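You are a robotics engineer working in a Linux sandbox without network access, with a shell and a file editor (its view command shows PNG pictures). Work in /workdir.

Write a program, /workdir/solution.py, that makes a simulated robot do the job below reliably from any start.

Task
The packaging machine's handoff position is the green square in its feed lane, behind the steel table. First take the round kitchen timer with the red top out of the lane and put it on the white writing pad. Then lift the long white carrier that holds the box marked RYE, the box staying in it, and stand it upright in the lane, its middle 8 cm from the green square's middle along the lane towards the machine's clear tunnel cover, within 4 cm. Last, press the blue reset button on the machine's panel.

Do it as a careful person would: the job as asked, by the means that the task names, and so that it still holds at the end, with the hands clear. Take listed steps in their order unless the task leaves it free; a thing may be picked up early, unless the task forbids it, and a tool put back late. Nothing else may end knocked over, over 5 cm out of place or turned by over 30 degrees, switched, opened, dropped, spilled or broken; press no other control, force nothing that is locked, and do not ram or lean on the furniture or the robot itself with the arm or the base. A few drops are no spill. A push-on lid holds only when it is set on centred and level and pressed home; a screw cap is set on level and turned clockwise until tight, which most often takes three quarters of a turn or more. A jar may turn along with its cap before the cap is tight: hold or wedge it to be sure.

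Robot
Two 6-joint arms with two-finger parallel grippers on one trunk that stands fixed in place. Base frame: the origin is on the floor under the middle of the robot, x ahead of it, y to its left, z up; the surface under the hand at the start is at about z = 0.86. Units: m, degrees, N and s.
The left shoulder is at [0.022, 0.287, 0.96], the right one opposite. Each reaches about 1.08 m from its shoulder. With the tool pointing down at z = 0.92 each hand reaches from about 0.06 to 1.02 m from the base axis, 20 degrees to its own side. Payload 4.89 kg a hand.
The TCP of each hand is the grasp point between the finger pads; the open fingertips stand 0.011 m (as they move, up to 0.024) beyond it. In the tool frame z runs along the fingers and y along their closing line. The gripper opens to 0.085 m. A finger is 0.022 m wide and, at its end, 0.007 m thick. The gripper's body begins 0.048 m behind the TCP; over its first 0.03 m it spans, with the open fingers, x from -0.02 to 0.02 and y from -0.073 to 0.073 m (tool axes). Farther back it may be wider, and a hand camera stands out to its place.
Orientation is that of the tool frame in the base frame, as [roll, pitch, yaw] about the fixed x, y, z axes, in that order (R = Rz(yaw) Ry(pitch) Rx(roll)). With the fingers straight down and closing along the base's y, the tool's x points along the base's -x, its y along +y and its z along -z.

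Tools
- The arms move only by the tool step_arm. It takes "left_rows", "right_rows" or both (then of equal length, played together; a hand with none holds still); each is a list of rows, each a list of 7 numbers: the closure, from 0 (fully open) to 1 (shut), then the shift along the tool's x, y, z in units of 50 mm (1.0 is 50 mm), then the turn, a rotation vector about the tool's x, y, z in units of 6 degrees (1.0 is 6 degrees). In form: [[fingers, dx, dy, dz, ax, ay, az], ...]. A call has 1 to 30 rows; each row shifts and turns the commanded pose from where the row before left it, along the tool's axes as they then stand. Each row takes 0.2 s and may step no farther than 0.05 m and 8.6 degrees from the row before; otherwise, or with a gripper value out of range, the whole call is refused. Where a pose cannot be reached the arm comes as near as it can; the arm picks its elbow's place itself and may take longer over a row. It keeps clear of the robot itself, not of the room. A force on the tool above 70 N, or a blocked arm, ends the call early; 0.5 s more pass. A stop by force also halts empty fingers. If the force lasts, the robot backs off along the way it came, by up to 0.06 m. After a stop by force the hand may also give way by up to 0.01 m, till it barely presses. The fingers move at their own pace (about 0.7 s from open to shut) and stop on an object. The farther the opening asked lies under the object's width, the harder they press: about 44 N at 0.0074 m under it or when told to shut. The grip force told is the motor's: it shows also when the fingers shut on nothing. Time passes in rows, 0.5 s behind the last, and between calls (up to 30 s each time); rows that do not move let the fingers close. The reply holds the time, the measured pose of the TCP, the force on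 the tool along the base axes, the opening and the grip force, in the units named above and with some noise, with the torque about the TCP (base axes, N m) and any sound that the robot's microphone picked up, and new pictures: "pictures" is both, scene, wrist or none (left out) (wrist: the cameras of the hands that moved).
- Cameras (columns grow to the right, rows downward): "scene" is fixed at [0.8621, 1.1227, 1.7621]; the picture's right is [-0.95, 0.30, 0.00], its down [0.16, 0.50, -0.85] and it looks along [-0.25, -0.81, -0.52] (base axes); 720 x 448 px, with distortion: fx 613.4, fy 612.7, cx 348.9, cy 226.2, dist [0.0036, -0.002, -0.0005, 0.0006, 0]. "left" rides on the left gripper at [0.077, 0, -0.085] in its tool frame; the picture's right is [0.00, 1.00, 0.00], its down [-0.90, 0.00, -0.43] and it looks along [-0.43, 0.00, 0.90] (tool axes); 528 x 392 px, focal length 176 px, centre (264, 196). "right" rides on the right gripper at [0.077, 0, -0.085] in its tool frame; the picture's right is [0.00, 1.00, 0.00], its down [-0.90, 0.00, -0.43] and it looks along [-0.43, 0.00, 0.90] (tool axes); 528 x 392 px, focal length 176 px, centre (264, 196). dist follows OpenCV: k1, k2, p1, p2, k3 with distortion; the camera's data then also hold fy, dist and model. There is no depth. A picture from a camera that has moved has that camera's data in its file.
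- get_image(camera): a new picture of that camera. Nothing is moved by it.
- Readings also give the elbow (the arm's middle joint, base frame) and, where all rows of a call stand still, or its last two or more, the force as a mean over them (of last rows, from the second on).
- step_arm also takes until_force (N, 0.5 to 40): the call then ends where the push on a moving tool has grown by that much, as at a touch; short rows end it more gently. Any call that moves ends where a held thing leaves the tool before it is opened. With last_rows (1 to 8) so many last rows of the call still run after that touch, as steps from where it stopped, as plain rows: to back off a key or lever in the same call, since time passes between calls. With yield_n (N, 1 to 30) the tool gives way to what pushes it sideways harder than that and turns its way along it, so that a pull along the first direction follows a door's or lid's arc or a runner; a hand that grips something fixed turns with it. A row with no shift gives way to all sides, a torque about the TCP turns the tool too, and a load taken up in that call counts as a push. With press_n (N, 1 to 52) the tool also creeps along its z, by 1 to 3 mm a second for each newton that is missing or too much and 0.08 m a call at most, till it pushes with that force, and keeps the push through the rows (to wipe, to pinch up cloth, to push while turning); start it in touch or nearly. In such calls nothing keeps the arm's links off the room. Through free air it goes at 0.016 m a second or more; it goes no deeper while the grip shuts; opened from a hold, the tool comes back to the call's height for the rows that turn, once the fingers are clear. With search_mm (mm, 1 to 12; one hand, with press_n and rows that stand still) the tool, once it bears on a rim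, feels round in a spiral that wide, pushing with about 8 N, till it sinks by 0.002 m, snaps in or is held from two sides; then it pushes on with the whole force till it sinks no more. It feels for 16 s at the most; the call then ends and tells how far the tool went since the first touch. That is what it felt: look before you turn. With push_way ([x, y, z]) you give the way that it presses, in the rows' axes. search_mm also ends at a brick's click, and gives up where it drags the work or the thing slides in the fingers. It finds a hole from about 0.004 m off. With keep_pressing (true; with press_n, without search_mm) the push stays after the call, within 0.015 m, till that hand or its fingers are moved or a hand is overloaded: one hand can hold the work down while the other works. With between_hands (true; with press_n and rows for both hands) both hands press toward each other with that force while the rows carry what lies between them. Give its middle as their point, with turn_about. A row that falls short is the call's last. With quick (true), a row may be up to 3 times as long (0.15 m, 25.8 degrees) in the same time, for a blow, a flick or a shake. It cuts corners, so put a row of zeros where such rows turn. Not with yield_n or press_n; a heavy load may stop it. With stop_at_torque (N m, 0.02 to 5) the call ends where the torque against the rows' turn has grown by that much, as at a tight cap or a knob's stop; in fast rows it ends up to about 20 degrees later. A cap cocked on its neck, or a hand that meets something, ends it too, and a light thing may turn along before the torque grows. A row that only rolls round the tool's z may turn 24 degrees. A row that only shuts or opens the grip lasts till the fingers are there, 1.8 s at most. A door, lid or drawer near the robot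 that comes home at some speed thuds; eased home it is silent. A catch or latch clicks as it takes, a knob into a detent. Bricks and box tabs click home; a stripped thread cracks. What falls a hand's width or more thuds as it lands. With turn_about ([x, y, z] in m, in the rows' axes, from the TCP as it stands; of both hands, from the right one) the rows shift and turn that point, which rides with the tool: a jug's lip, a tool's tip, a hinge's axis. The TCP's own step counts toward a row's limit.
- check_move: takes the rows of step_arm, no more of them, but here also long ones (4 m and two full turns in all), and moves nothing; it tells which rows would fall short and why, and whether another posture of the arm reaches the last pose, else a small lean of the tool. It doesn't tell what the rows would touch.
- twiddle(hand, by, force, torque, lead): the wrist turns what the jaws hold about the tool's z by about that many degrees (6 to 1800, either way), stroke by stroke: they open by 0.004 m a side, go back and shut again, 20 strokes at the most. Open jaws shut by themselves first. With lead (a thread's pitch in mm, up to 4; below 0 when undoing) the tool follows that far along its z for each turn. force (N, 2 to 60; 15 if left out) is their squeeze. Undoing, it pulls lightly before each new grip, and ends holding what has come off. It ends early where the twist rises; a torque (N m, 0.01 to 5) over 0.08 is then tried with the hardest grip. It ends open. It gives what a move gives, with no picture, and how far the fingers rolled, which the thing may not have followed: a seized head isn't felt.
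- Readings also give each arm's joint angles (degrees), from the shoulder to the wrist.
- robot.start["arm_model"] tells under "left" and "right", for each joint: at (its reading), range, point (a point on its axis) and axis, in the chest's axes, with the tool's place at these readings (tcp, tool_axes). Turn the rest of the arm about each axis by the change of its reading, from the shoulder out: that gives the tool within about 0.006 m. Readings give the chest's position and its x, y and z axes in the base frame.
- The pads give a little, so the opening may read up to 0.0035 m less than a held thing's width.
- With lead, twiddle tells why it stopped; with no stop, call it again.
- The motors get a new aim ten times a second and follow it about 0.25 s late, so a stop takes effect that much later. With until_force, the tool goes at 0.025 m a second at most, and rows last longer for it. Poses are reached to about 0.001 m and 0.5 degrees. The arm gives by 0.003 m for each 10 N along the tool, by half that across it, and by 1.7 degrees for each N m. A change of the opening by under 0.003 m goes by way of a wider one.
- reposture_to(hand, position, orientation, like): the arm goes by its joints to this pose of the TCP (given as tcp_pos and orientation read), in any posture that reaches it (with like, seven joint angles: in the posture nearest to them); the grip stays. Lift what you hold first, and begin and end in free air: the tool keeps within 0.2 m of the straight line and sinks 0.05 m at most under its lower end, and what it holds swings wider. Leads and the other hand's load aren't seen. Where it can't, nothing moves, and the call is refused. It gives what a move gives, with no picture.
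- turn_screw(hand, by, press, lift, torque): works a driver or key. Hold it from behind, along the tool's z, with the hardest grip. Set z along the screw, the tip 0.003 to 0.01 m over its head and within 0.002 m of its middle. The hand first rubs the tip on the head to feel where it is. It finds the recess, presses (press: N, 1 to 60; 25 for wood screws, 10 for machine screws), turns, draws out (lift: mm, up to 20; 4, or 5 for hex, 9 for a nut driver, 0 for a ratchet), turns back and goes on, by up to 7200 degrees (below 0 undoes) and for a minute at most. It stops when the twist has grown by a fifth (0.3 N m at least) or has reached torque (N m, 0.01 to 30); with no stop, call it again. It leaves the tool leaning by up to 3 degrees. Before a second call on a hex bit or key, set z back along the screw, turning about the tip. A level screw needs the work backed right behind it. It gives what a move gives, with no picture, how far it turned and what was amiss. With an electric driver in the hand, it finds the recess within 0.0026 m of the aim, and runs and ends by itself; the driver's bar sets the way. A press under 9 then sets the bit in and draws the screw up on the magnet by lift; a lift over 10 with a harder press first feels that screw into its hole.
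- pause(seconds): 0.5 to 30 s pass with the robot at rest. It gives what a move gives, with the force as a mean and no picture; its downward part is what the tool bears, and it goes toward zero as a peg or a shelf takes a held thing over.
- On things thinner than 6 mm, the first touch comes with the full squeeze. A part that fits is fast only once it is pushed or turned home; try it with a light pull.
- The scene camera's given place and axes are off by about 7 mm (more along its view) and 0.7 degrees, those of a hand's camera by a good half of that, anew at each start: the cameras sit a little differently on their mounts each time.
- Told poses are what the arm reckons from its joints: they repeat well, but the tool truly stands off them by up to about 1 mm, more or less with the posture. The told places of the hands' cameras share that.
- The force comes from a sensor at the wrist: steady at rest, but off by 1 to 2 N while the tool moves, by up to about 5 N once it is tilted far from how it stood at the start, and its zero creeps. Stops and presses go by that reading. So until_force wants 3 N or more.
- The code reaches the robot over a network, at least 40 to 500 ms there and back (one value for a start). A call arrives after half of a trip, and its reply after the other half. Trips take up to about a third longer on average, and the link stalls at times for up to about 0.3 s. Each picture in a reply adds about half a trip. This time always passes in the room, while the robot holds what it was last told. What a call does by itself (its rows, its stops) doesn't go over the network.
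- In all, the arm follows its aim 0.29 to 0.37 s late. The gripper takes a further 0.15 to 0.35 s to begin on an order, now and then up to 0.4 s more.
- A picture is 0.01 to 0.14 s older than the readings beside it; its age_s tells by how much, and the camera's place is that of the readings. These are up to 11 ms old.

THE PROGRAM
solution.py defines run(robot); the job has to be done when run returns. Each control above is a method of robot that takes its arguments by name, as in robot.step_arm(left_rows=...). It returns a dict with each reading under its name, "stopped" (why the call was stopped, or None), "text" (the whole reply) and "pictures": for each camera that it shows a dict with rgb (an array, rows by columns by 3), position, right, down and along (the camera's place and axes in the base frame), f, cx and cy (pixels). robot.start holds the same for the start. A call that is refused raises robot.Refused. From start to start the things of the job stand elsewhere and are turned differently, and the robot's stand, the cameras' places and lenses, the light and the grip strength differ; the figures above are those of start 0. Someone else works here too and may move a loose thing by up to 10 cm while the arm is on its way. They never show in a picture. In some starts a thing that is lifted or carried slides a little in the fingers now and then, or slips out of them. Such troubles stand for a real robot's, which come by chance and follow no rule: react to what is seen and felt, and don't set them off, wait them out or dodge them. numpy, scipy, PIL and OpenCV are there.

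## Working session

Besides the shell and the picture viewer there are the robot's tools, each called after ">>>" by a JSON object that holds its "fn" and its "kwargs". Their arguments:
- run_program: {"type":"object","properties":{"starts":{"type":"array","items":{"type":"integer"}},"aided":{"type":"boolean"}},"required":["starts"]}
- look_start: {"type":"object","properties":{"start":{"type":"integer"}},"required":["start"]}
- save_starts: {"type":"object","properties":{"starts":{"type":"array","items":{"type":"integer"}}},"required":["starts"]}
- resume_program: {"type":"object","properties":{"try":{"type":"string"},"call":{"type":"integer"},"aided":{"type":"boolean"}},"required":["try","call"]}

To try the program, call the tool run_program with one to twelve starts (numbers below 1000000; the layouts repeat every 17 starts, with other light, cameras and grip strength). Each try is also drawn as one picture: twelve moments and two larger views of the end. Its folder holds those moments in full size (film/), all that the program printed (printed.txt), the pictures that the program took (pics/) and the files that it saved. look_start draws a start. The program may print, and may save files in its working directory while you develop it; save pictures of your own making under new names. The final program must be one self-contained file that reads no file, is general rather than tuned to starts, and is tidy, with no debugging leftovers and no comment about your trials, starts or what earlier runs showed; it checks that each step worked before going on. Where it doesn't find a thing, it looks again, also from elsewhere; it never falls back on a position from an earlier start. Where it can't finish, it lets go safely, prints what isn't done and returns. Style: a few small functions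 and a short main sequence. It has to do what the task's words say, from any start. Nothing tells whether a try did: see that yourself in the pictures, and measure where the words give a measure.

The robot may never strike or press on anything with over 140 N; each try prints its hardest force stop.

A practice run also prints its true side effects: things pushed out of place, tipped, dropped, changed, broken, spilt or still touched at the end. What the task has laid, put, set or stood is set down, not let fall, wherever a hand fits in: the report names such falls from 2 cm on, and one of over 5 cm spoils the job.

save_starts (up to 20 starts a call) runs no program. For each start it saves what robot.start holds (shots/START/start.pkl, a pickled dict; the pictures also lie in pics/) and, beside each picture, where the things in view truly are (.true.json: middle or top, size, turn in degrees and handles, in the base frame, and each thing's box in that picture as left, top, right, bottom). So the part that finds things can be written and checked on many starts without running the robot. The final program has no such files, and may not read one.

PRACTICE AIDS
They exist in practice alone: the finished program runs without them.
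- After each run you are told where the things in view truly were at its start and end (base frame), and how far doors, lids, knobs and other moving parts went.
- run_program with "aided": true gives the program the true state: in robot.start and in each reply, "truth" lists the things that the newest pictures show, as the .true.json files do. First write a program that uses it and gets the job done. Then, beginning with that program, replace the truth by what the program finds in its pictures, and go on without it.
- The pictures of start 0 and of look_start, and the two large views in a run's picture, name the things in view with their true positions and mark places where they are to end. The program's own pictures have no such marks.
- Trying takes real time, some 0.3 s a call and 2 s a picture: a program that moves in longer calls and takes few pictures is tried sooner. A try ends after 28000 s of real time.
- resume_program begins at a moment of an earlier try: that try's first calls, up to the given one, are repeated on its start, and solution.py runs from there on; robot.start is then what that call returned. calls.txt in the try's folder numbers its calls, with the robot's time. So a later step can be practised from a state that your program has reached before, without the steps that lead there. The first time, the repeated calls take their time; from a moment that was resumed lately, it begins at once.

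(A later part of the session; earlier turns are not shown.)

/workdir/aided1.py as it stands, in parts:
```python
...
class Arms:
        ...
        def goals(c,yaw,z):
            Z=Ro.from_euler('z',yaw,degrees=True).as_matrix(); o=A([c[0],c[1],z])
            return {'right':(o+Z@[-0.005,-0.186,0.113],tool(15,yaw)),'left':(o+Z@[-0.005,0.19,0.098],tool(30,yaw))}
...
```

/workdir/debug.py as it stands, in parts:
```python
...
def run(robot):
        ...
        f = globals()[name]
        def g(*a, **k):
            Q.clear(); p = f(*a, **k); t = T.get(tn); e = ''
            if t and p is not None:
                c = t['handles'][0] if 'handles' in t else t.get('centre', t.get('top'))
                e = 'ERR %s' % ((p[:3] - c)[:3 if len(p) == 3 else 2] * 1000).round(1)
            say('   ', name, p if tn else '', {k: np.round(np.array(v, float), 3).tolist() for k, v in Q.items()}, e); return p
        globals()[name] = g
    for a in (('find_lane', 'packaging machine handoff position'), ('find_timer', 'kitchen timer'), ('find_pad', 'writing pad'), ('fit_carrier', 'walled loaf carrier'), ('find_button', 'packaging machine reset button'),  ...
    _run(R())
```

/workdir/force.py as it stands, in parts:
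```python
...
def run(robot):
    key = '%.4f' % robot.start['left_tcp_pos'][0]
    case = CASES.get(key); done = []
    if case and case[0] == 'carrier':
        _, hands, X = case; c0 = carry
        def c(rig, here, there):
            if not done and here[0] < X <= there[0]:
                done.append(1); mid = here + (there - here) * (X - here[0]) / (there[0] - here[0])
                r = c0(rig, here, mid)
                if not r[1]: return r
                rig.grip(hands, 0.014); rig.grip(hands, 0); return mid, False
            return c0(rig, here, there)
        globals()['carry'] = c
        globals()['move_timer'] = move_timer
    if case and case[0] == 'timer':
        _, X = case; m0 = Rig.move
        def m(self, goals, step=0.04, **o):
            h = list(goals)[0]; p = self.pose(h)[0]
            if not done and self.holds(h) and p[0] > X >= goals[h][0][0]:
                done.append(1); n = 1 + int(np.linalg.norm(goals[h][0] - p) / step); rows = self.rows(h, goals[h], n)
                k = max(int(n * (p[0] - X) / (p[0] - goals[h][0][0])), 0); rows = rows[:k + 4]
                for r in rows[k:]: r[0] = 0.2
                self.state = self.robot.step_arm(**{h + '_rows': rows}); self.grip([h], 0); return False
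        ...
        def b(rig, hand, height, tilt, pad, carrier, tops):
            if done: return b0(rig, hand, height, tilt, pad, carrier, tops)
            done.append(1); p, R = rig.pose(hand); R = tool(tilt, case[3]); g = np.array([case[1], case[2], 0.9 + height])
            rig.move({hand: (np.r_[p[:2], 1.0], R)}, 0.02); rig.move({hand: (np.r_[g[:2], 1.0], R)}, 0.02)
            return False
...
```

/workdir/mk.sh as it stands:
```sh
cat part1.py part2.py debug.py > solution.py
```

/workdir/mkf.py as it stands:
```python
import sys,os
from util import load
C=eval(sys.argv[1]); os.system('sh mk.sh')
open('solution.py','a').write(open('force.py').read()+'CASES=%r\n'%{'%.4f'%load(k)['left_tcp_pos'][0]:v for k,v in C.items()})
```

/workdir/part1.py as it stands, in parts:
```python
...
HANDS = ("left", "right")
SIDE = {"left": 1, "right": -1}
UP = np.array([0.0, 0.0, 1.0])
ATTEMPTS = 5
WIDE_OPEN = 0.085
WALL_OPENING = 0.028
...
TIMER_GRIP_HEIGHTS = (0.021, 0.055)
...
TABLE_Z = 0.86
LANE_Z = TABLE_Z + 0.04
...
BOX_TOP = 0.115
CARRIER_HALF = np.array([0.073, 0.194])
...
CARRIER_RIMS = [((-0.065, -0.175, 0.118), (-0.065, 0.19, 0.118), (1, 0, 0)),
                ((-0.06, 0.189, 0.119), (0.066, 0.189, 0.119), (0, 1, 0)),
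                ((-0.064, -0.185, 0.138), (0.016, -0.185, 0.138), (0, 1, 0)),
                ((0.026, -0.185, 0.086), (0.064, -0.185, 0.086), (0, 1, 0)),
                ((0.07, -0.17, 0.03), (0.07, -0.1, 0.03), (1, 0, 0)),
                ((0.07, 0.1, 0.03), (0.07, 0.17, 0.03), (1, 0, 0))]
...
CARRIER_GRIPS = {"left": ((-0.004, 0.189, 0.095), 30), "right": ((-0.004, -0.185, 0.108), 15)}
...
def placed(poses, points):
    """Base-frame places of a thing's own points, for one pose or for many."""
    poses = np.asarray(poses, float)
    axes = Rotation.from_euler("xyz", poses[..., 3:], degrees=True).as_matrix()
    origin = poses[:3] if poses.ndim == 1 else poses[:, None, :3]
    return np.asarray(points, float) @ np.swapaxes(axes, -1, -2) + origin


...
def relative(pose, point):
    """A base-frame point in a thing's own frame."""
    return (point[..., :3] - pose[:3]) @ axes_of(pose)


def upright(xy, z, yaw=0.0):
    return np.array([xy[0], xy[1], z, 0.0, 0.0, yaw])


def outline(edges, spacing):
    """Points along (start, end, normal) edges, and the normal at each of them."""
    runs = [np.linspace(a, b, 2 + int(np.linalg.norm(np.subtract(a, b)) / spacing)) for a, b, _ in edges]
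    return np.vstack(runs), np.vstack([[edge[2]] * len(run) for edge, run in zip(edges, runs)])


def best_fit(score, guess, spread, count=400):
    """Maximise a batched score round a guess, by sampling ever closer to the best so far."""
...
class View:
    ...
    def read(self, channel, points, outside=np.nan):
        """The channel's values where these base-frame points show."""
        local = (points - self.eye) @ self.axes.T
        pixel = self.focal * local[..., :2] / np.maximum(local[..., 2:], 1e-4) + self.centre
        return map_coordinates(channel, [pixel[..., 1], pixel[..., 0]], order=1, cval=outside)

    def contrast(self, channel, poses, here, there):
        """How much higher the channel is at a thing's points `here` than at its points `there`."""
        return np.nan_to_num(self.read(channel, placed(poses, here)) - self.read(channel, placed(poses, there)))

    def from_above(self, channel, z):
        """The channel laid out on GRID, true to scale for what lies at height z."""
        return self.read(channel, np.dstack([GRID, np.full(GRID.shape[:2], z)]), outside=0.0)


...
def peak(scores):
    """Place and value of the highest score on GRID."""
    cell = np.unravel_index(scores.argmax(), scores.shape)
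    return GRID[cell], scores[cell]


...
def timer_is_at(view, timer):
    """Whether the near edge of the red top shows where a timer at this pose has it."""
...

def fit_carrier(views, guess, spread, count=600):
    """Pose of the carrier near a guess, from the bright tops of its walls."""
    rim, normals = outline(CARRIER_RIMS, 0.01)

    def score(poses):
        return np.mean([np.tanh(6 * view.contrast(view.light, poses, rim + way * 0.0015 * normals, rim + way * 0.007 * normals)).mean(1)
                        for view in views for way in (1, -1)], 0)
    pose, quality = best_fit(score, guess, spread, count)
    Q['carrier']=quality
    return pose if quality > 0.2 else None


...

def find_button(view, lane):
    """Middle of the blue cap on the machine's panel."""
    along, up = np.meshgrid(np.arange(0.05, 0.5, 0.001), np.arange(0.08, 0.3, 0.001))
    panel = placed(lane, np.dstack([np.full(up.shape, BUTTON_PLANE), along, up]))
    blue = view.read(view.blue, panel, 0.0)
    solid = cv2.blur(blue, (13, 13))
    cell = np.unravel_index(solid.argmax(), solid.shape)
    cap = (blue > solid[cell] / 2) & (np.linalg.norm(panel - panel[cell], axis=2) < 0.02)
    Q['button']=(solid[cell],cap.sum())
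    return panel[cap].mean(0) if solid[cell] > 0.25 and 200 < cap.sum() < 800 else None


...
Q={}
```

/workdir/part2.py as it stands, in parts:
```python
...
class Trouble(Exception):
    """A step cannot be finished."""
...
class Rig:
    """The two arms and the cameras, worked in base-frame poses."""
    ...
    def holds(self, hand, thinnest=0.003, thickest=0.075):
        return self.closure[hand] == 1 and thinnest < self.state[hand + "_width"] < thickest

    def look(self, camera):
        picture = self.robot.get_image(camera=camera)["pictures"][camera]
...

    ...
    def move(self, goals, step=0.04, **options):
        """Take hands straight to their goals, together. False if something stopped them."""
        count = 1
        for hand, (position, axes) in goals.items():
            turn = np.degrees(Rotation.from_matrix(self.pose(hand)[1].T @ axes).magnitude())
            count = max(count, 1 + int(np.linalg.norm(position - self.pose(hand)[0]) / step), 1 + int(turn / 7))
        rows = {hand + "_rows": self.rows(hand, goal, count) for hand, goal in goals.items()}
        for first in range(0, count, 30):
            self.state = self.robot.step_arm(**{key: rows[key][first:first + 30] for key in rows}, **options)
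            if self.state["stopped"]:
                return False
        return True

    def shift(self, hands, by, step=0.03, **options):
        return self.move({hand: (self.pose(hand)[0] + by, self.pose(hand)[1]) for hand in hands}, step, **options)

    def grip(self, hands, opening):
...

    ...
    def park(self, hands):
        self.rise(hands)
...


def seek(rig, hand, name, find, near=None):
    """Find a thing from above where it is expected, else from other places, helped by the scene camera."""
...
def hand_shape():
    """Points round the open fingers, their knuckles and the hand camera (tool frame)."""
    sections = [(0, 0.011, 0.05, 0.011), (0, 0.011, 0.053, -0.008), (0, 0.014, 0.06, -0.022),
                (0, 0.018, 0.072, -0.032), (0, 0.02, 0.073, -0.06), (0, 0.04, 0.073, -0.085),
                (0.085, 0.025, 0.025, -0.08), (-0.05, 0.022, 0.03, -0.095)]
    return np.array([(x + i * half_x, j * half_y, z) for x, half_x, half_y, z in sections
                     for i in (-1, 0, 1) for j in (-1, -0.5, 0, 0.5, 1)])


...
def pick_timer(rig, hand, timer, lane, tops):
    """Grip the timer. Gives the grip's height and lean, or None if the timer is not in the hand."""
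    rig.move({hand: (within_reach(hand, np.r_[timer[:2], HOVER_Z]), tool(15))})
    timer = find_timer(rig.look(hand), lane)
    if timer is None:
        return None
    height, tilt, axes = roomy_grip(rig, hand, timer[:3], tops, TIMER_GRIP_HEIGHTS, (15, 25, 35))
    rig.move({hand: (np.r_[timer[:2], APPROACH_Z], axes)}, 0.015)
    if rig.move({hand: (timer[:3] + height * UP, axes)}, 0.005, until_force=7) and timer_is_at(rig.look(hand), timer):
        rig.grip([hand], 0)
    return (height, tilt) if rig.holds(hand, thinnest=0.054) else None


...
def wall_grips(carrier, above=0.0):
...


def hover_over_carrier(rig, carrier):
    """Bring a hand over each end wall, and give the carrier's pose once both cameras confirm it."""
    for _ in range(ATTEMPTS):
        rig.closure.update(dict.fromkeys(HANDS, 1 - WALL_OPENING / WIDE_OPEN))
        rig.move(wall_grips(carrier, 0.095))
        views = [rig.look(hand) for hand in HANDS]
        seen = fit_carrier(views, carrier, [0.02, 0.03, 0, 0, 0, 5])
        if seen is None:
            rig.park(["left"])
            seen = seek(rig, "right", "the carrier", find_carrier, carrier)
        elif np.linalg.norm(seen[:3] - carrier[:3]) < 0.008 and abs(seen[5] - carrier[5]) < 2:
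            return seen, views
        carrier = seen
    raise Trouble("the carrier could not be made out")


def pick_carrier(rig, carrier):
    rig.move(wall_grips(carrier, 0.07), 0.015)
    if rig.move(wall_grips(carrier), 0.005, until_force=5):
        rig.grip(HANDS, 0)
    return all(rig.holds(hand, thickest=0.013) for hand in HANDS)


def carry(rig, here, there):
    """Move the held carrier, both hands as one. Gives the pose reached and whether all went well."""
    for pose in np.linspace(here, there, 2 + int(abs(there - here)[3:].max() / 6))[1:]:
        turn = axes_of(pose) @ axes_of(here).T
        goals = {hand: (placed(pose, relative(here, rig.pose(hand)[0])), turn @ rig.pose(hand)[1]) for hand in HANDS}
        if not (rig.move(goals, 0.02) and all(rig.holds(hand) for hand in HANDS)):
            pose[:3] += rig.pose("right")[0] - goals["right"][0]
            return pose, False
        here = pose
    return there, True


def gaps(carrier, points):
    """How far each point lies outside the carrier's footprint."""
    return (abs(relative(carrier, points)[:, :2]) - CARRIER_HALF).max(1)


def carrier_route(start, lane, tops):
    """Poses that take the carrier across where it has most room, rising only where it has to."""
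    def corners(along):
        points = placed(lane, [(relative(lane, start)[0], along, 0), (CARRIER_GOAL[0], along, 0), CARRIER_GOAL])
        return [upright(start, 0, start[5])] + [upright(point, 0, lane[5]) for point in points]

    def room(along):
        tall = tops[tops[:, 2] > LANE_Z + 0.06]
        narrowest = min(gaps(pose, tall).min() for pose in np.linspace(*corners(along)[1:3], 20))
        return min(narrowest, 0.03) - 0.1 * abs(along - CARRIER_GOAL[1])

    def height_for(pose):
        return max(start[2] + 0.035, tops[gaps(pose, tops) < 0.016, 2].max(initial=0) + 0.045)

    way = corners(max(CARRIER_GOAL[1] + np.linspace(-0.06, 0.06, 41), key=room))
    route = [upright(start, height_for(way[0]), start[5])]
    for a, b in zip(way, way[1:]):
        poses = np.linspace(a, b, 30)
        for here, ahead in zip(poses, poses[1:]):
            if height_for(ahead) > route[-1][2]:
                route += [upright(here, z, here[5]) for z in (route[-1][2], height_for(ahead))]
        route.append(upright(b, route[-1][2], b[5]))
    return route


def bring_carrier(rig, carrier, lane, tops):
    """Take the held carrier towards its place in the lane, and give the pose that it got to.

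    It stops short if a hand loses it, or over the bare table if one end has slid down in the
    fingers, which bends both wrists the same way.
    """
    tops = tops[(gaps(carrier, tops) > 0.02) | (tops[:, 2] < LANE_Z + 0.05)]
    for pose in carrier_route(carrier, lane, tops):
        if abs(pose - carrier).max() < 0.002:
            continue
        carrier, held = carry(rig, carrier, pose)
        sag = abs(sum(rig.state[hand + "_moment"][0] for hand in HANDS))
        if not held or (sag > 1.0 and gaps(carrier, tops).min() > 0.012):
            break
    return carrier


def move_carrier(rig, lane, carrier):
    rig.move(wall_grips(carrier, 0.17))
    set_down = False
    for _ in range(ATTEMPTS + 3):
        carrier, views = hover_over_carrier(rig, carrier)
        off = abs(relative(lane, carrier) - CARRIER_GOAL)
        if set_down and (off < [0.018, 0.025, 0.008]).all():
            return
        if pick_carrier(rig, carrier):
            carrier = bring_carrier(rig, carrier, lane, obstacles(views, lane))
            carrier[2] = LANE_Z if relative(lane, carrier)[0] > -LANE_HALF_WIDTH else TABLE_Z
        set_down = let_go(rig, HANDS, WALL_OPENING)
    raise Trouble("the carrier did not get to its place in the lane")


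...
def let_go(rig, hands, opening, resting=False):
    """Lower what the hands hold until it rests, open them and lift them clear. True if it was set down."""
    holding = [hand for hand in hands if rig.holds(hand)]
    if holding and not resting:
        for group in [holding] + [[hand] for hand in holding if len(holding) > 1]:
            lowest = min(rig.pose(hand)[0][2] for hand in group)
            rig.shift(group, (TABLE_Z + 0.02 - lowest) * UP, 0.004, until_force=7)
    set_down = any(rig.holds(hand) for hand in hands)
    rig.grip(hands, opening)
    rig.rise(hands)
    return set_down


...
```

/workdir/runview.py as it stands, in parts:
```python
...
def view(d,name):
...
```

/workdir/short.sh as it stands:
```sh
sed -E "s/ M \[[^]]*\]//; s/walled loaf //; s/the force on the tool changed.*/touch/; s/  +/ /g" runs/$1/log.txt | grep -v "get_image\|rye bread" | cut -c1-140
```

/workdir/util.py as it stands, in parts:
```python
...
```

```bash
cd /workdir && cat > t6.py <<'E'
from runview import *
import time
np.set_printoptions(precision=3,suppress=True,linewidth=200)
cases=[(18,['065_left','066_right'],[0.79,-0.193,0.9],[0.793,-0.195,0.98,1.5,4]),
(21,['068_left','069_right'],[0.77,-0.194,0.86],[0.694,-0.186,0.949,0,27]),
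(21,['075_right'],[0.68,-0.18,0.86],[0.694,-0.186,0.949,0,27]),
(21,['090_left','091_right'],[0.676,-0.186,0.86],[0.694,-0.186,0.949,0,27]),
(20,['099_left','100_right'],[0.82,-0.217,0.9],[0.808,-0.184,0.981,-12,3]),
(20,['104_right'],[0.82,-0.17,0.9],[0.808,-0.184,0.981,-12,3]),
(20,['078_left','079_right'],[0.545,-0.315,0.86],[0.545,-0.315,0.929,0,0])]
for s,nm,g,t in cases:
    vs=[view(f'runs/012_start{s}',n)[0] for n in nm]
    for cnt in (1500,5000):
        t0=time.time(); p=S.fit_carrier(vs,S.upright(g,g[2]),[0.04,0.05,0.035,8,30,20],cnt); q=S.Q['carrier']
        if p is not None: p=S.fit_carrier(vs,p,[0.01,0.01,0.012,3,10,3],1000)
        print(s,nm[0],cnt,round(q,2),round(S.Q['carrier'],2),None if p is None else ((S.placed(p,[0,0,0.069])-t[:3])*1000).round(),None if p is None else p[3:].round(1),t[3:],round(time.time()-t0,1))
E
python3 t6.py; sh short.sh 012_start20 | sed -n '13,62p' | grep -v "^[0-9]"
```

```text
18 065_left 1500 0.32 0.32 [ -9.  -6. -14.] [-1.  10.5 -0.8] [1.5, 4] 2.0
18 065_left 5000 0.31 0.33 [ 31.  -9. -54.] [  0.2 -18.    0.6] [1.5, 4] 4.7
21 068_left 1500 0.21 0.21 [ 39.   1. -63.] [ -3.  -25.2   0.2] [0, 27] 1.7
21 068_left 5000 0.23 0.23 [ 61.   8. -72.] [  3.1 -17.2  -2.2] [0, 27] 4.1
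21 075_right 1500 0.44 0.44 [ -2.  29. -30.] [ -4.5 -26.8   3.1] [0, 27] 1.1
21 075_right 5000 0.45 0.45 [ -7.  62. -86.] [ -0.8 -28.1   1.3] [0, 27] 2.3
21 090_left 1500 0.37 0.38 [ -1.   3. -57.] [ 3.2 -6.8  0.3] [0, 27] 1.7
21 090_left 5000 0.46 0.46 [  7.   0. -13.] [  0.2 -33.5  -0.2] [0, 27] 4.5
20 099_left 1500 0.32 0.35 [ 49. -43. -12.] [-12.8  -9.5  -0.6] [-12, 3] 1.6
20 099_left 5000 0.33 0.35 [ 50. -43. -13.] [-12.7  -9.4  -0.6] [-12, 3] 4.3
20 104_right 1500 0.58 0.65 [ 14.  25. -24.] [  4.4  -3.4 -11.8] [-12, 3] 1.0
20 104_right 5000 0.57 0.58 [ 23.  29. -46.] [  2.4  -7.6 -12.4] [-12, 3] 2.2
20 078_left 1500 0.44 0.44 [ 1.  0. -3.] [ 0.2 -0.7 -0.1] [0, 0] 1.7
20 078_left 5000 0.44 0.44 [ 1.  0. -3.] [ 0.2 -0.7 -0.1] [0, 0] 4.4
 find_timer [ 0.907 -0.3405 0.9 0. 0. 0. ] {'timer': [0.06, 0.063]} ERR [-2. 0.5]
 roomy_grip {'room': [-0.009, 0.021, 15.0]} 
 timer_is_at {'at': [1.043, 0.99, 1.029, 1.016, 0.987, 0.971, 0.895, 1.004, 0.928]} 
 ! stopped in row 4 (right hand): the held thing left the tool; the commanded pose is now the measured one
 TRUE kitchen timer [0.918, -0.341, 0.917] 131.0 0
 find_timer [ 0.916 -0.3435 0.9 0. 0. 0. ] {'timer': [0.06, 0.063]} ERR [-2. -2.5]
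 find_timer [ 0.916 -0.3435 0.9 0. 0. 0. ] {'timer': [0.06, 0.063]} ERR [-2. -2.5]
 roomy_grip {'room': [-0.004, 0.021, 25.0]} 
 timer_is_at {'at': [0.876, 0.844, 0.853, 0.809, 0.689, 0.762, 0.77, 0.829, 0.898]} 
 TRUE kitchen timer [0.917, -0.344, 0.917] 131.0 0
 ! stopped in row 4 (right hand): the held thing left the tool; the commanded pose is now the measured one
 TRUE kitchen timer [0.915, -0.344, 0.917] 134.0 0
 ! stopped in row 8 (right hand): touch
 find_timer [ 0.913 -0.3435 0.9 0. 0. 0. ] {'timer': [0.06, 0.063]} ERR [-3. 0.5]
 find_timer [ 0.9145 -0.3435 0.9 0. 0. 0. ] {'timer': [0.06, 0.06]} ERR [-1.5 0.5]
 roomy_grip {'room': [-0.005, 0.021, 15.0]} 
 timer_is_at {'at': [1.006, 1.029, 1.036, 0.969, 0.947, 0.954, 0.964, 0.951, 0.93]} 
 TRUE kitchen timer [0.914, -0.344, 1.006] 134.0 0
 TRUE kitchen timer [0.916, -0.343, 1.031] -169.0 0
 TRUE kitchen timer [0.668, -0.07, 1.031] -169.0 0
 TRUE kitchen timer [0.419, -0.07, 1.03] -169.0 0
 TRUE kitchen timer [0.324, -0.009, 1.075] -169.0 0
 find_pad [ 0.323 -0.009 0.868 0. 0. 247.0289] {'pad': [2.22, 1.57]} ERR [ 1. -2.]
 roomy_grip {'room': [-0.01, 0.021, 15.0]} 
```

```bash
cd /workdir && python3 - <<'E'
s=open('part1.py').read()
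a=s.index("def fit_carrier("); b=s.index("def find_button")
s=s[:a]+'''def find_rye_box(view, z):
    """Place of the brown box that has red lettering on its top, if it stands at height z."""
    brown = cv2.blur(view.from_above(view.brown, z + BOX_TOP), (33, 33))
    red = view.from_above(view.red, z + BOX_TOP)
    lettering = cv2.blur(red, (7, 7)) - cv2.blur(red, (19, 19))
    middle, strength = peak(lettering * (brown > 0.85))
    Q.setdefault('rye',[]).append(strength)
    return middle if strength > 0.08 else None


def find_carrier(*views, expected=None):
    """Pose of the carrier round the RYE box, from the bright tops of its walls."""
    rim, normals = outline(CARRIER_RIMS, 0.01)

    def score(poses):
        ridges = [view.contrast(view.light, poses, rim + way * 0.0015 * normals, rim + way * 0.007 * normals)
                  for view in views for way in (1, -1)]
        return np.tanh(6 * np.hstack(ridges)).mean(1)

    z = TABLE_Z if expected is None else expected[2]
    boxes = [box for box in (find_rye_box(view, z) for view in views) if box is not None]
    fits = [best_fit(score, upright(box, z), [0.02, 0.06, 0, 0, 0, 30], 1500) for box in boxes]
    if boxes and expected is not None:
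        fits.append(best_fit(score, expected, [0.02, 0.03, 0, 0, 0, 5], 600))
    pose, quality = max(fits, key=lambda fit: fit[1], default=(None, 0))
    Q['carrier']=[f[1] for f in fits]
    return pose if quality > 0.2 else None


'''+s[b:]
open('part1.py','w').write(s)

s=open('part2.py').read()
s=s.replace('''            if self.state["stopped"]:
                return False
''','''            if self.state["stopped"]:
                if "left the tool" in self.state["stopped"]:
                    self.state = self.robot.pause(seconds=1)  # so that the empty fingers read as shut
                return False
''')
a=s.index("def hover_over_carrier("); b=s.index("def gaps")
s=s[:a]+'''def hover_over_carrier(rig, carrier):
    """Bring a hand over each end wall, and give the carrier's pose once both cameras confirm it."""
    for _ in range(ATTEMPTS):
        rig.closure.update(dict.fromkeys(HANDS, 1 - WALL_OPENING / WIDE_OPEN))
        rig.move(wall_grips(carrier, 0.095))
        views = [rig.look(hand) for hand in HANDS]
        seen = find_carrier(*views, expected=carrier)
        if seen is None:
            rig.park(["left"])
            seen = seek(rig, "right", "the carrier", lambda view: find_carrier(view, expected=carrier), carrier)
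        elif np.linalg.norm(seen[:3] - carrier[:3]) < 0.008 and abs(seen[5] - carrier[5]) < 2:
            return seen, views
        carrier = seen
    raise Trouble("the carrier could not be made out")


def pick_carrier(rig, carrier):
    rig.move(wall_grips(carrier, 0.07), 0.015)
    if rig.move(wall_grips(carrier), 0.005, until_force=5):
        rig.grip(HANDS, 0)
    return all(rig.holds(hand, thickest=0.013) for hand in HANDS)


def regain_wall(rig, hand, carrier):
    """Follow the end that has dropped out of a hand down its arc, by touch, and pinch it again."""
    hinge = CARRIER_GRIPS[OTHER[hand]][0]
    dropped = carrier + np.array([0, 0, 0, -25, 0, 4]) * SIDE[hand]
    dropped[:3] += placed(carrier, hinge) - placed(dropped, hinge)
    rig.grip([hand], 0.045)
    rig.move({hand: wall_grips(dropped)[hand]}, 0.005, until_force=6)
    rig.shift([hand], 0.005 * UP)
    rig.grip([hand], 0)


'''+s[b:]
a=s.index("def bring_carrier("); b=s.index("def move_carrier")
s=s[:a]+'''def bring_carrier(rig, carrier, lane, tops):
    """Take the held carrier over its place in the lane, and give the pose that it got to.

    If a hand loses it, or an end slides down in the fingers (which bends both wrists the same
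    way), it is taken only as far as the last free place on the table, to be gripped anew.
    """
    tops = tops[(gaps(carrier, tops) > 0.02) | (tops[:, 2] < LANE_Z + 0.05)]
    way_back = []
    for carrier in carrier_route(carrier, lane, tops):
        held = rig.move(wall_grips(carrier), 0.02) and all(map(rig.holds, HANDS))
        level = abs(sum(rig.state[hand + "_moment"][0] for hand in HANDS)) < 1.0
        carrier[:3] += rig.pose("right")[0] - wall_grips(carrier)["right"][0]
        if gaps(carrier, tops, margin=(0.01, 0.028)).min() > 0:
            if not (held and level):
                break
            way_back = []
        elif not held:
            for hand in HANDS:
                if rig.holds(OTHER[hand]) and not rig.holds(hand):
                    regain_wall(rig, hand, carrier)
            for carrier in reversed(way_back):
                rig.move(wall_grips(carrier), 0.015)
            break
        way_back.append(carrier)
    return carrier


'''+s[b:]
s=s.replace('''def gaps(carrier, points):
    """How far each point lies outside the carrier's footprint."""
    return (abs(relative(carrier, points)[:, :2]) - CARRIER_HALF).max(1)''','''def gaps(carrier, points, margin=0.0):
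    """How far each point lies outside the carrier's footprint."""
    return (abs(relative(carrier, points)[:, :2]) - CARRIER_HALF - margin).max(1)''')
s=s.replace('''        route.append(upright(b, route[-1][2], b[5]))
''','''        if abs(b - a).max() > 0.002:
            route.append(upright(b, route[-1][2], b[5]))
''')
s=s.replace('''    holding = [hand for hand in hands if rig.holds(hand)]
    if holding and not resting:
        for group in [holding] + [[hand] for hand in holding if len(holding) > 1]:
            lowest''','''    for group in [hands] + [[hand] for hand in hands if len(hands) > 1]:
        if not resting and all(map(rig.holds, group)):
            lowest''')
open('part2.py','w').write(s)
s=open('part1.py').read().replace('SIDE = {','OTHER = {"left": "right", "right": "left"}\nSIDE = {'); open('part1.py','w').write(s)
s=open('debug.py').read().replace("'fit_carrier'","'find_carrier'"); open('debug.py','w').write(s)
s=open('force.py').read()
a=s.index("        _, hands, X = case"); b=s.index("    if case and case[0] == 'timer'")
s=s[:a]+'''        _, hands, X = case; m0 = Rig.move
        def m(self, goals, step=0.04, **o):
            h = 'right'; p = self.pose(h)[0]
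            if not done and len(goals) == 2 and self.holds(h) and p[0] < X <= goals[h][0][0]:
                done.append(1); n = 1 + int(np.linalg.norm(goals[h][0] - p) / step)
                k = max(int(n * (p[0] - X) / (p[0] - goals[h][0][0])) - 3, 0)
                rows = {g: self.rows(g, goals[g], n)[:k + 4] for g in HANDS}
                for g in hands:
                    for r in rows[g][k:]: r[0] = 0.82
                self.state = self.robot.step_arm(**{g + '_rows': rows[g] for g in HANDS}); self.grip(hands, 0); return False
            return m0(self, goals, step, **o)
        Rig.move = m
'''+s[b:]
open('force.py','w').write(s)
E
python3 mkf.py "{17:('carrier',['left'],0.75),18:('carrier',['right'],0.79),20:('carrier',['left'],0.82),21:('carrier',['right'],0.86)}"; python3 -c "import solution"
```

```text
(no output)
```

>>> {"fn": "run_program", "kwargs": {"starts": [17,18,20,21], "aided": true}}

```text
start 17: the program ran to its end; ended at 168 s after 92 calls; force stops 0; side effects: none; picture: runs/013_start17/film.png
truly, at the start (base frame, m): kitchen timer middle [0.909, -0.264, 0.917], turned -173.0 degrees; writing pad middle [0.28, 0.215, 0.864], turned 8.0 degrees; walled loaf carrier middle [0.462, -0.151, 0.929], turned 0.0 degrees; packaging machine handoff position top [0.88, -0.22, 0.9], turned -90.0 degrees; packaging machine reset button middle [1.054, 0.02, 1.04], slid to -0.0 (shut 0.0, open 0.004); small rye bread box middle [0.467, -0.15, 0.92], turned -90.0 degrees; small white bread box middle [0.537, 0.21, 0.915], turned -92.0 degrees; bread block middle [0.6, -0.55, 0.919]
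truly, at the end (base frame, m): kitchen timer middle [0.282, 0.214, 0.885], turned -144.0 degrees; writing pad middle [0.28, 0.215, 0.864], turned 8.0 degrees; walled loaf carrier middle [0.877, -0.142, 0.969], turned 0.0 degrees; packaging machine reset button middle [1.054, 0.02, 1.04], slid to -0.0 (shut 0.0, open 0.004); bread block middle [0.6, -0.55, 0.919]; tunnel guard lid middle [0.753, 0.6, 1.039], turned to -0.0 degrees (shut 0.0, open 195.0)
truly, parts that move: packaging machine reset button slides from 0 (shut) to 4 (open) mm: -0 at the start, -0 to 3.3 on the way, -0 at the end; tunnel guard lid turns from 0 (shut) to 195 (open) degrees: -0 at the start, -0 to -0 on the way, -0 at the end; tool drawer slides from 0 (shut) to 360 (open) mm: 0 at the start, 0 to 0 on the way, 0 at the end; dial turns from 0 (shut) to 355 (open) degrees: 0 at the start, 0 to 0.2 on the way, 0.2 at the end; packaging machine emergency stop slides from 0 (shut) to 8 (open) mm: 0 at the start, 0 to 0 on the way, 0 at the end; feed pusher slides from 0 (shut) to 1280 (open) mm: 0 at the start, 0 to 0 on the way, 0 at the end; packaging machine start button slides from 0 (shut) to 4 (open) mm: -0 at the start, -0 to -0 on the way, -0 at the end; packaging machine stop button slides from 0 (shut) to 4 (open) mm: -0 at the start, -0 to -0 on the way, -0 at the end

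start 18: the program ran to its end; ended at 166 s after 96 calls; force stops 0; side effects: none; picture: runs/013_start18/film.png
truly, at the start (base frame, m): kitchen timer middle [0.915, -0.294, 0.917], turned -124.0 degrees; writing pad middle [0.303, 0.149, 0.864], turned 149.0 degrees; walled loaf carrier middle [0.545, -0.117, 0.929], turned 0.0 degrees; packaging machine handoff position top [0.88, -0.27, 0.9], turned -90.0 degrees; packaging machine reset button middle [1.054, -0.03, 1.04], slid to -0.0 (shut 0.0, open 0.004); small rye bread box middle [0.55, -0.115, 0.92], turned -90.0 degrees; small white bread box middle [0.62, 0.245, 0.915], turned -92.0 degrees
truly, at the end (base frame, m): kitchen timer middle [0.307, 0.15, 0.885], turned -94.0 degrees; writing pad middle [0.303, 0.149, 0.864], turned 149.0 degrees; walled loaf carrier middle [0.876, -0.194, 0.969], turned 0.0 degrees; packaging machine reset button middle [1.054, -0.03, 1.04], slid to -0.0 (shut 0.0, open 0.004); bread block middle [0.6, -0.6, 0.919]
truly, parts that move: packaging machine reset button slides from 0 (shut) to 4 (open) mm: -0 at the start, -0 to 3.5 on the way, -0 at the end; tunnel guard lid turns from 0 (shut) to 195 (open) degrees: -0 at the start, -0 to -0 on the way, -0 at the end; tool drawer slides from 0 (shut) to 360 (open) mm: 0 at the start, 0 to 0 on the way, 0 at the end; dial turns from 0 (shut) to 355 (open) degrees: 0 at the start, 0 to 0.2 on the way, 0.2 at the end; packaging machine emergency stop slides from 0 (shut) to 8 (open) mm: 0 at the start, 0 to 0 on the way, 0 at the end; feed pusher slides from 0 (shut) to 1280 (open) mm: 0 at the start, 0 to 0 on the way, 0 at the end; packaging machine start button slides from 0 (shut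) to 4 (open) mm: -0 at the start, -0 to -0 on the way, -0 at the end; packaging machine stop button slides from 0 (shut) to 4 (open) mm: -0 at the start, -0 to -0 on the way, -0 at the end

start 20: the program ran to its end; ended at 200 s after 111 calls; force stops 0; side effects: none; picture: runs/013_start20/film.png
truly, at the start (base frame, m): kitchen timer middle [0.909, -0.341, 0.917], turned 132.0 degrees; writing pad middle [0.322, -0.007, 0.864], turned -113.0 degrees; walled loaf carrier middle [0.545, -0.315, 0.929], turned 0.0 degrees; packaging machine handoff position top [0.88, -0.27, 0.9], turned -90.0 degrees; packaging machine reset button middle [1.054, -0.03, 1.04], slid to -0.0 (shut 0.0, open 0.004); small rye bread box middle [0.55, -0.313, 0.92], turned -90.0 degrees; small white bread box middle [0.62, 0.047, 0.915], turned -92.0 degrees
truly, at the end (base frame, m): kitchen timer middle [0.325, -0.008, 0.885], turned -149.0 degrees; writing pad middle [0.322, -0.007, 0.864], turned -113.0 degrees; walled loaf carrier middle [0.879, -0.192, 0.969], turned 0.0 degrees; packaging machine handoff position top [0.88, -0.27, 0.9], turned -90.0 degrees; packaging machine reset button middle [1.054, -0.03, 1.04], slid to -0.0 (shut 0.0, open 0.004); bread block middle [0.6, -0.6, 0.919]; tunnel guard lid middle [0.753, 0.55, 1.039], turned to -0.0 degrees (shut 0.0, open 195.0)
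truly, parts that move: packaging machine reset button slides from 0 (shut) to 4 (open) mm: -0 at the start, -0 to 3.5 on the way, -0 at the end; tunnel guard lid turns from 0 (shut) to 195 (open) degrees: -0 at the start, -0 to -0 on the way, -0 at the end; tool drawer slides from 0 (shut) to 360 (open) mm: 0 at the start, 0 to 0 on the way, 0 at the end; dial turns from 0 (shut) to 355 (open) degrees: 0 at the start, 0 to 0.1 on the way, 0 at the end; packaging machine emergency stop slides from 0 (shut) to 8 (open) mm: 0 at the start, 0 to 0 on the way, 0 at the end; feed pusher slides from 0 (shut) to 1280 (open) mm: 0 at the start, 0 to 0 on the way, 0 at the end; packaging machine start button slides from 0 (shut) to 4 (open) mm: -0 at the start, -0 to -0 on the way, -0 at the end; packaging machine stop button slides from 0 (shut) to 4 (open) mm: -0 at the start, -0 to -0 on the way, -0 at the end

start 21: the program ran to its end; ended at 257 s after 109 calls; force stops 0; side effects: none; picture: runs/013_start21/film.png
truly, at the start (base frame, m): kitchen timer middle [0.885, -0.289, 0.917], turned -48.0 degrees; writing pad middle [0.421, 0.165, 0.864], turned 31.0 degrees; walled loaf carrier middle [0.545, -0.271, 0.929], turned 0.0 degrees; packaging machine handoff position top [0.88, -0.27, 0.9], turned -90.0 degrees; packaging machine reset button middle [1.054, -0.03, 1.04], slid to -0.0 (shut 0.0, open 0.004); small white bread box middle [0.62, 0.09, 0.915], turned -92.0 degrees; small rye bread box middle [0.55, -0.27, 0.92], turned -90.0 degrees; bread block middle [0.6, -0.6, 0.919]
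truly, at the end (base frame, m): kitchen timer middle [0.423, 0.165, 0.885], turned -25.0 degrees; writing pad middle [0.421, 0.165, 0.864], turned 31.0 degrees; walled loaf carrier middle [0.685, -0.192, 0.929], turned 1.0 degrees; packaging machine handoff position top [0.88, -0.27, 0.9], turned -90.0 degrees; packaging machine reset button middle [1.054, -0.03, 1.04], slid to -0.0 (shut 0.0, open 0.004); bread block middle [0.6, -0.6, 0.919]; tunnel guard lid middle [0.753, 0.55, 1.039], turned to -0.0 degrees (shut 0.0, open 195.0)
truly, parts that move: packaging machine reset button slides from 0 (shut) to 4 (open) mm: -0 at the start, -0 to -0 on the way, -0 at the end; tunnel guard lid turns from 0 (shut) to 195 (open) degrees: -0 at the start, -0 to -0 on the way, -0 at the end; dial turns from 0 (shut) to 355 (open) degrees: 0 at the start, 0 to 0 on the way, -0 at the end; packaging machine emergency stop slides from 0 (shut) to 8 (open) mm: 0 at the start, 0 to 0 on the way, 0 at the end; feed pusher slides from 0 (shut) to 1280 (open) mm: 0 at the start, 0 to 0 on the way, 0 at the end; packaging machine start button slides from 0 (shut) to 4 (open) mm: -0 at the start, -0 to -0 on the way, -0 at the end; packaging machine stop button slides from 0 (shut) to 4 (open) mm: -0 at the start, -0 to -0 on the way, -0 at the end; counter clear button slides from 0 (shut) to 4 (open) mm: -0 at the start, -0 to -0 on the way, -0 at the end
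Stopped: the carrier did not get to its place in the lane. Not done: carrier into the lane, reset button.
```

```bash
cd /workdir && for s in 17 18 20 21; do echo == $s; sh short.sh 013_start$s | grep "TRUE carrier\|left the tool" | sed 's/ TRUE carrier //; s/.*left the tool.*/LOST/; s/0\.\([0-9][0-9]\)/.\1/g; s/, / /g' | tr '\n' ';'; echo; done; sh short.sh 013_start21 | tail -42 | head -16
```

```text
== 17
[.462 -.153 .963] 0.0 0;[.462 -.14 .965] 0.0 0;[.677 -.14 .964] 0.0 0;[.677 -.14 1.044] 0.0 0;[.77 -.149 1.015] 0.0 10;[.771 -.155 1.016] 0.0 10;[.684 -.14 1.046] -2.0 3;[.685 -.142 .932] -2.0 3;[.686 -.142 .929] -2.0 0;[.685 -.144 .963] -2.0 0;[.686 -.141 .964] 0.0 0;[.685 -.14 1.043] 0.0 0;[.877 -.142 1.044] 0.0 0;[.877 -.142 .969] 0.0 0;
== 18
[.545 -.117 .964] 0.0 0;[.545 -.191 .964] 0.0 0;[.683 -.193 .964] 0.0 0;[.682 -.192 1.044] 0.0 0;[.798 -.189 1.02] 0.0 7;[.798 -.187 1.02] 0.0 7;[.681 -.187 1.019] 0.0 8;[.681 -.188 .952] 0.0 7;[.681 -.193 .929] 0.0 0;[.681 -.194 .964] 0.0 0;[.681 -.191 .964] 0.0 0;[.688 -.192 .964] 0.0 0;[.688 -.191 1.045] 0.0 0;[.877 -.194 1.043] 0.0 0;[.877 -.195 .969] 0.0 0;
== 20
LOST;[.545 -.317 .963] 0.0 0;[.544 -.224 .964] 0.0 0;[.544 -.225 1.078] 0.0 3;[.545 -.218 1.079] 0.0 3;[.705 -.219 1.079] 0.0 3;[.705 -.218 1.083] 0.0 3;[.839 -.22 1.083] 0.0 3;[.705 -.217 1.079] 0.0 2;[.704 -.217 1.077] 0.0 2;[.545 -.215 1.072] 0.0 1;[.543 -.224 1.07] 0.0 1;[.544 -.222 .946] 0.0 1;[.544 -.316 .944] 0.0 1;[.545 -.316 .931] 0.0 1;[.545 -.316 .929] 0.0 0;[.545 -.318 .929] 0.0 0;[.545 -.318 .961] -1.0 0;[.544 -.224 .964] 0.0 0;[.544 -.223 1.086] 0.0 0;[.545 -.216 1.087] 0.0 0;[.705 -.216 1.087] 0.0 1;[.706 -.216 1.092] 0.0 1;[.877 -.215 1.091] 0.0 1;[.878 -.192 1.091] 0.0 0;[.879 -.192 .973] 1.0 1;[.879 -.192 .969] 0.0 0;
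== 21
[.545 -.271 .962] 0.0 0;[.545 -.195 .964] 0.0 0;[.683 -.195 .964] 0.0 0;[.683 -.195 1.043] 0.0 0;[.875 -.189 1.006] -1.0 12;[.875 -.181 1.007] -1.0 12;[.685 -.197 1.047] 1.0 1;[.684 -.193 .934] 1.0 1;[.684 -.192 .931] 1.0 1;[.685 -.192 .929] 1.0 0;
86 202.9 l [0.6778, -0.0025, 1.0794] [-180 30 -179] F [-0.6, 1.2, -0.5] w 0.0281 0.0
86 202.9 r [0.6846, -0.3772, 1.0795] [-180 15 -179] F [-0.8, -1.1, -1.2] w 0.0275 0.1
87 204.2 l [0.6771, -0.0032, 1.0501] [-180 30 -179] F [-0.6, 1.4, -0.9] w 0.0281 0.0
87 204.2 r [0.6844, -0.3771, 1.0639] [ 180 15 -179] F [-0.5, -0.6, 0.1] w 0.0275 0.0
 find_carrier [ 0.6848 -0.1923 0.86 0. 0. 1.0666] {'rye': [0.171, 0.22], 'carrier': [0.442, 0.442, 0.442]} ERR [-0.2 -0.3]
90 210.4 l [0.6771, -0.0031, 1.0252] [-180 30 -179] F [-0.5, 1.6, -0.4] w 0.0281 0.0
90 210.4 r [0.6839, -0.3771, 1.0376] [ 180 15 -179] F [-0.5, -0.9, -0.5] w 0.0275 0.1
91 214.6 l [0.6782, -0.0032, 0.9589] [ 180 30 -179] F [-2.5, 1.4, 2.0] w 0.0281 0.0
91 214.6 r [0.6844, -0.3773, 0.9729] [ 180 15 -179] F [0.1, -0.9, -0.6] w 0.0275 0.1
 ! stopped in row 15 (left hand): touch
92 216.3 l [0.6781, -0.0032, 0.9593] [ 180 30 -179] F [-0.9, 1.2, 0.9] w 0.0281 0.0
92 216.3 r [0.6844, -0.3773, 0.973] [ 180 15 -179] F [-0.4, -1.2, -0.3] w 0.0275 0.1
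93 218.4 l [0.6786, -0.003, 1.0803] [ 180 30 -179] F [-0.3, 1.1, -0.4] w 0.0281 0.0
93 218.4 r [0.6847, -0.377, 1.08] [ 180 15 -179] F [-0.7, -0.6, -0.8] w 0.0275 0.0
94 219.9 l [0.6774, -0.0032, 1.05] [-180 30 -179] F [-0.9, 1.7, 0.7] w 0.0281 0.1
94 219.9 r [0.6841, -0.3772, 1.0632] [ 180 15 -179] F [-0.2, -0.8, -0.3] w 0.0275 0.0
```

```bash
cd /workdir && sh short.sh 013_start18 | grep -B5 -A13 "TRUE carrier \[0.798, -0.189"; sh short.sh 013_start20 | grep -A7 "left the tool"
```

```text
57 85.7 l [0.6791, -0.0023, 1.0695] [180 30 180] F [1.6, 2.7, -6.4] w 0.008 40.6
57 85.7 r [0.6775, -0.3764, 1.0829] [-180 15 180] F [-1.2, -3.0, -6.3] w 0.008 41.4
 TRUE carrier [0.682, -0.192, 1.044] 0.0 0
58 87.6 l [0.7951, -0.0028, 1.0696] [176 30 177] F [-0.9, 1.9, -11.6] w 0.0109 40.4
58 87.6 r [0.795, -0.3767, 1.0853] [180 15 179] F [0.0, -1.6, 0.0] w 0.0156 0.8
 TRUE carrier [0.798, -0.189, 1.02] 0.0 7
59 89.5 r [0.7947, -0.3789, 1.0851] [180 16 179] F [0.4, -7.0, -0.4] w 0.0083 40.7
 TRUE carrier [0.798, -0.187, 1.02] 0.0 7
60 91.8 l [0.6784, -0.0016, 1.0706] [180 30 180] F [-1.3, 12.6, -12.1] w 0.0136 39.3
60 91.8 r [0.6778, -0.3792, 1.0831] [-180 15 180] F [1.3, -11.9, -0.2] w 0.0083 40.9
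 TRUE carrier [0.681, -0.187, 1.019] 0.0 8
61 96.3 l [0.6774, -0.002, 1.0022] [180 29 180] F [-0.3, 1.8, -10.0] w 0.0133 39.6
61 96.3 r [0.6784, -0.3795, 1.018] [-180 15 180] F [-0.5, -1.3, 2.2] w 0.0083 40.7
 ! stopped in row 20 (right hand): touch
 TRUE carrier [0.681, -0.188, 0.952] 0.0 7
62 99.8 l [0.6776, -0.0034, 0.9565] [-179 30 -180] F [-0.2, -1.6, -8.5] w 0.008 40.8
 ! stopped in row 15 (left hand): touch
 TRUE carrier [0.681, -0.193, 0.929] 0.0 0
63 100.9 r [0.6779, -0.3771, 1.0184] [-180 15 -180] F [0.2, 1.1, 0.5] w 0.008 41.0
 ! stopped in row 9 (right hand): the held thing left the tool; the commanded pose is now the measured one
 TRUE kitchen timer [0.866, -0.292, 0.917] -169.0 0
24 35.6 l [0.4496, 0.5496, 1.2197] [180 0 180] F [0.5, -0.2, -0.3] w 0.0852 0.1
24 35.6 r [0.7997, -0.2189, 1.0356] [ 180 15 -160] F [-0.3, 0.7, -0.1] w 0.0 19.1
25 38.0 r [0.7997, -0.2189, 1.0356] [ 180 15 -160] F [-0.5, 0.9, -0.1] w 0.0852 0.1
26 39.2 r [0.7996, -0.2188, 1.0793] [ 180 15 -160] F [-0.8, 0.8, 0.0] w 0.0852 0.0
27 40.8 r [0.759, -0.2196, 1.1608] [ 180 8 -180] F [0.4, 0.2, 0.5] w 0.0852 0.1
 find_timer [ 0.865 -0.2925 0.9 0. 0. 0. ] {'timer': [0.06, 0.063]} ERR [-1. -0.5]
```

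```bash
cd /workdir && python3 - <<'E'
s=open('part2.py').read()
s=s.replace('''    rig.move(wall_grips(carrier, 0.07), 0.015)
    if rig.move(wall_grips(carrier), 0.005, until_force=5):
        rig.grip(HANDS, 0)
''','''    grips = wall_grips(carrier)
    rig.move(wall_grips(carrier, 0.07), 0.015)
    rig.move(grips, 0.005, until_force=5)
    if all(rig.pose(hand)[0][2] < grips[hand][0][2] + 0.012 for hand in HANDS):
        rig.grip(HANDS, 0)
''')
s=s.replace('''    if rig.move({hand: (timer[:3] + height * UP, axes)}, 0.005, until_force=7) and timer_is_at(rig.look(hand), timer):
''','''    rig.move({hand: (timer[:3] + height * UP, axes)}, 0.005, until_force=7)
    height = rig.pose(hand)[0][2] - timer[2]
    if height < max(TIMER_GRIP_HEIGHTS) + 0.004 and timer_is_at(rig.look(hand), timer):
''')
s=s.replace("(0.085, 0.025, 0.025, -0.08)","(0.085, 0.025, 0.04, -0.075)")
open('part2.py','w').write(s)
E
python3 mkf.py "{22:('timer',0.80),23:('timer',0.785),24:('timer',0.55),25:('timer',0.82),26:('put',0.93,-0.425,-75),27:('put',0.86,-0.386,-90)}"; python3 -c "import solution"
```

```text
(no output)
```

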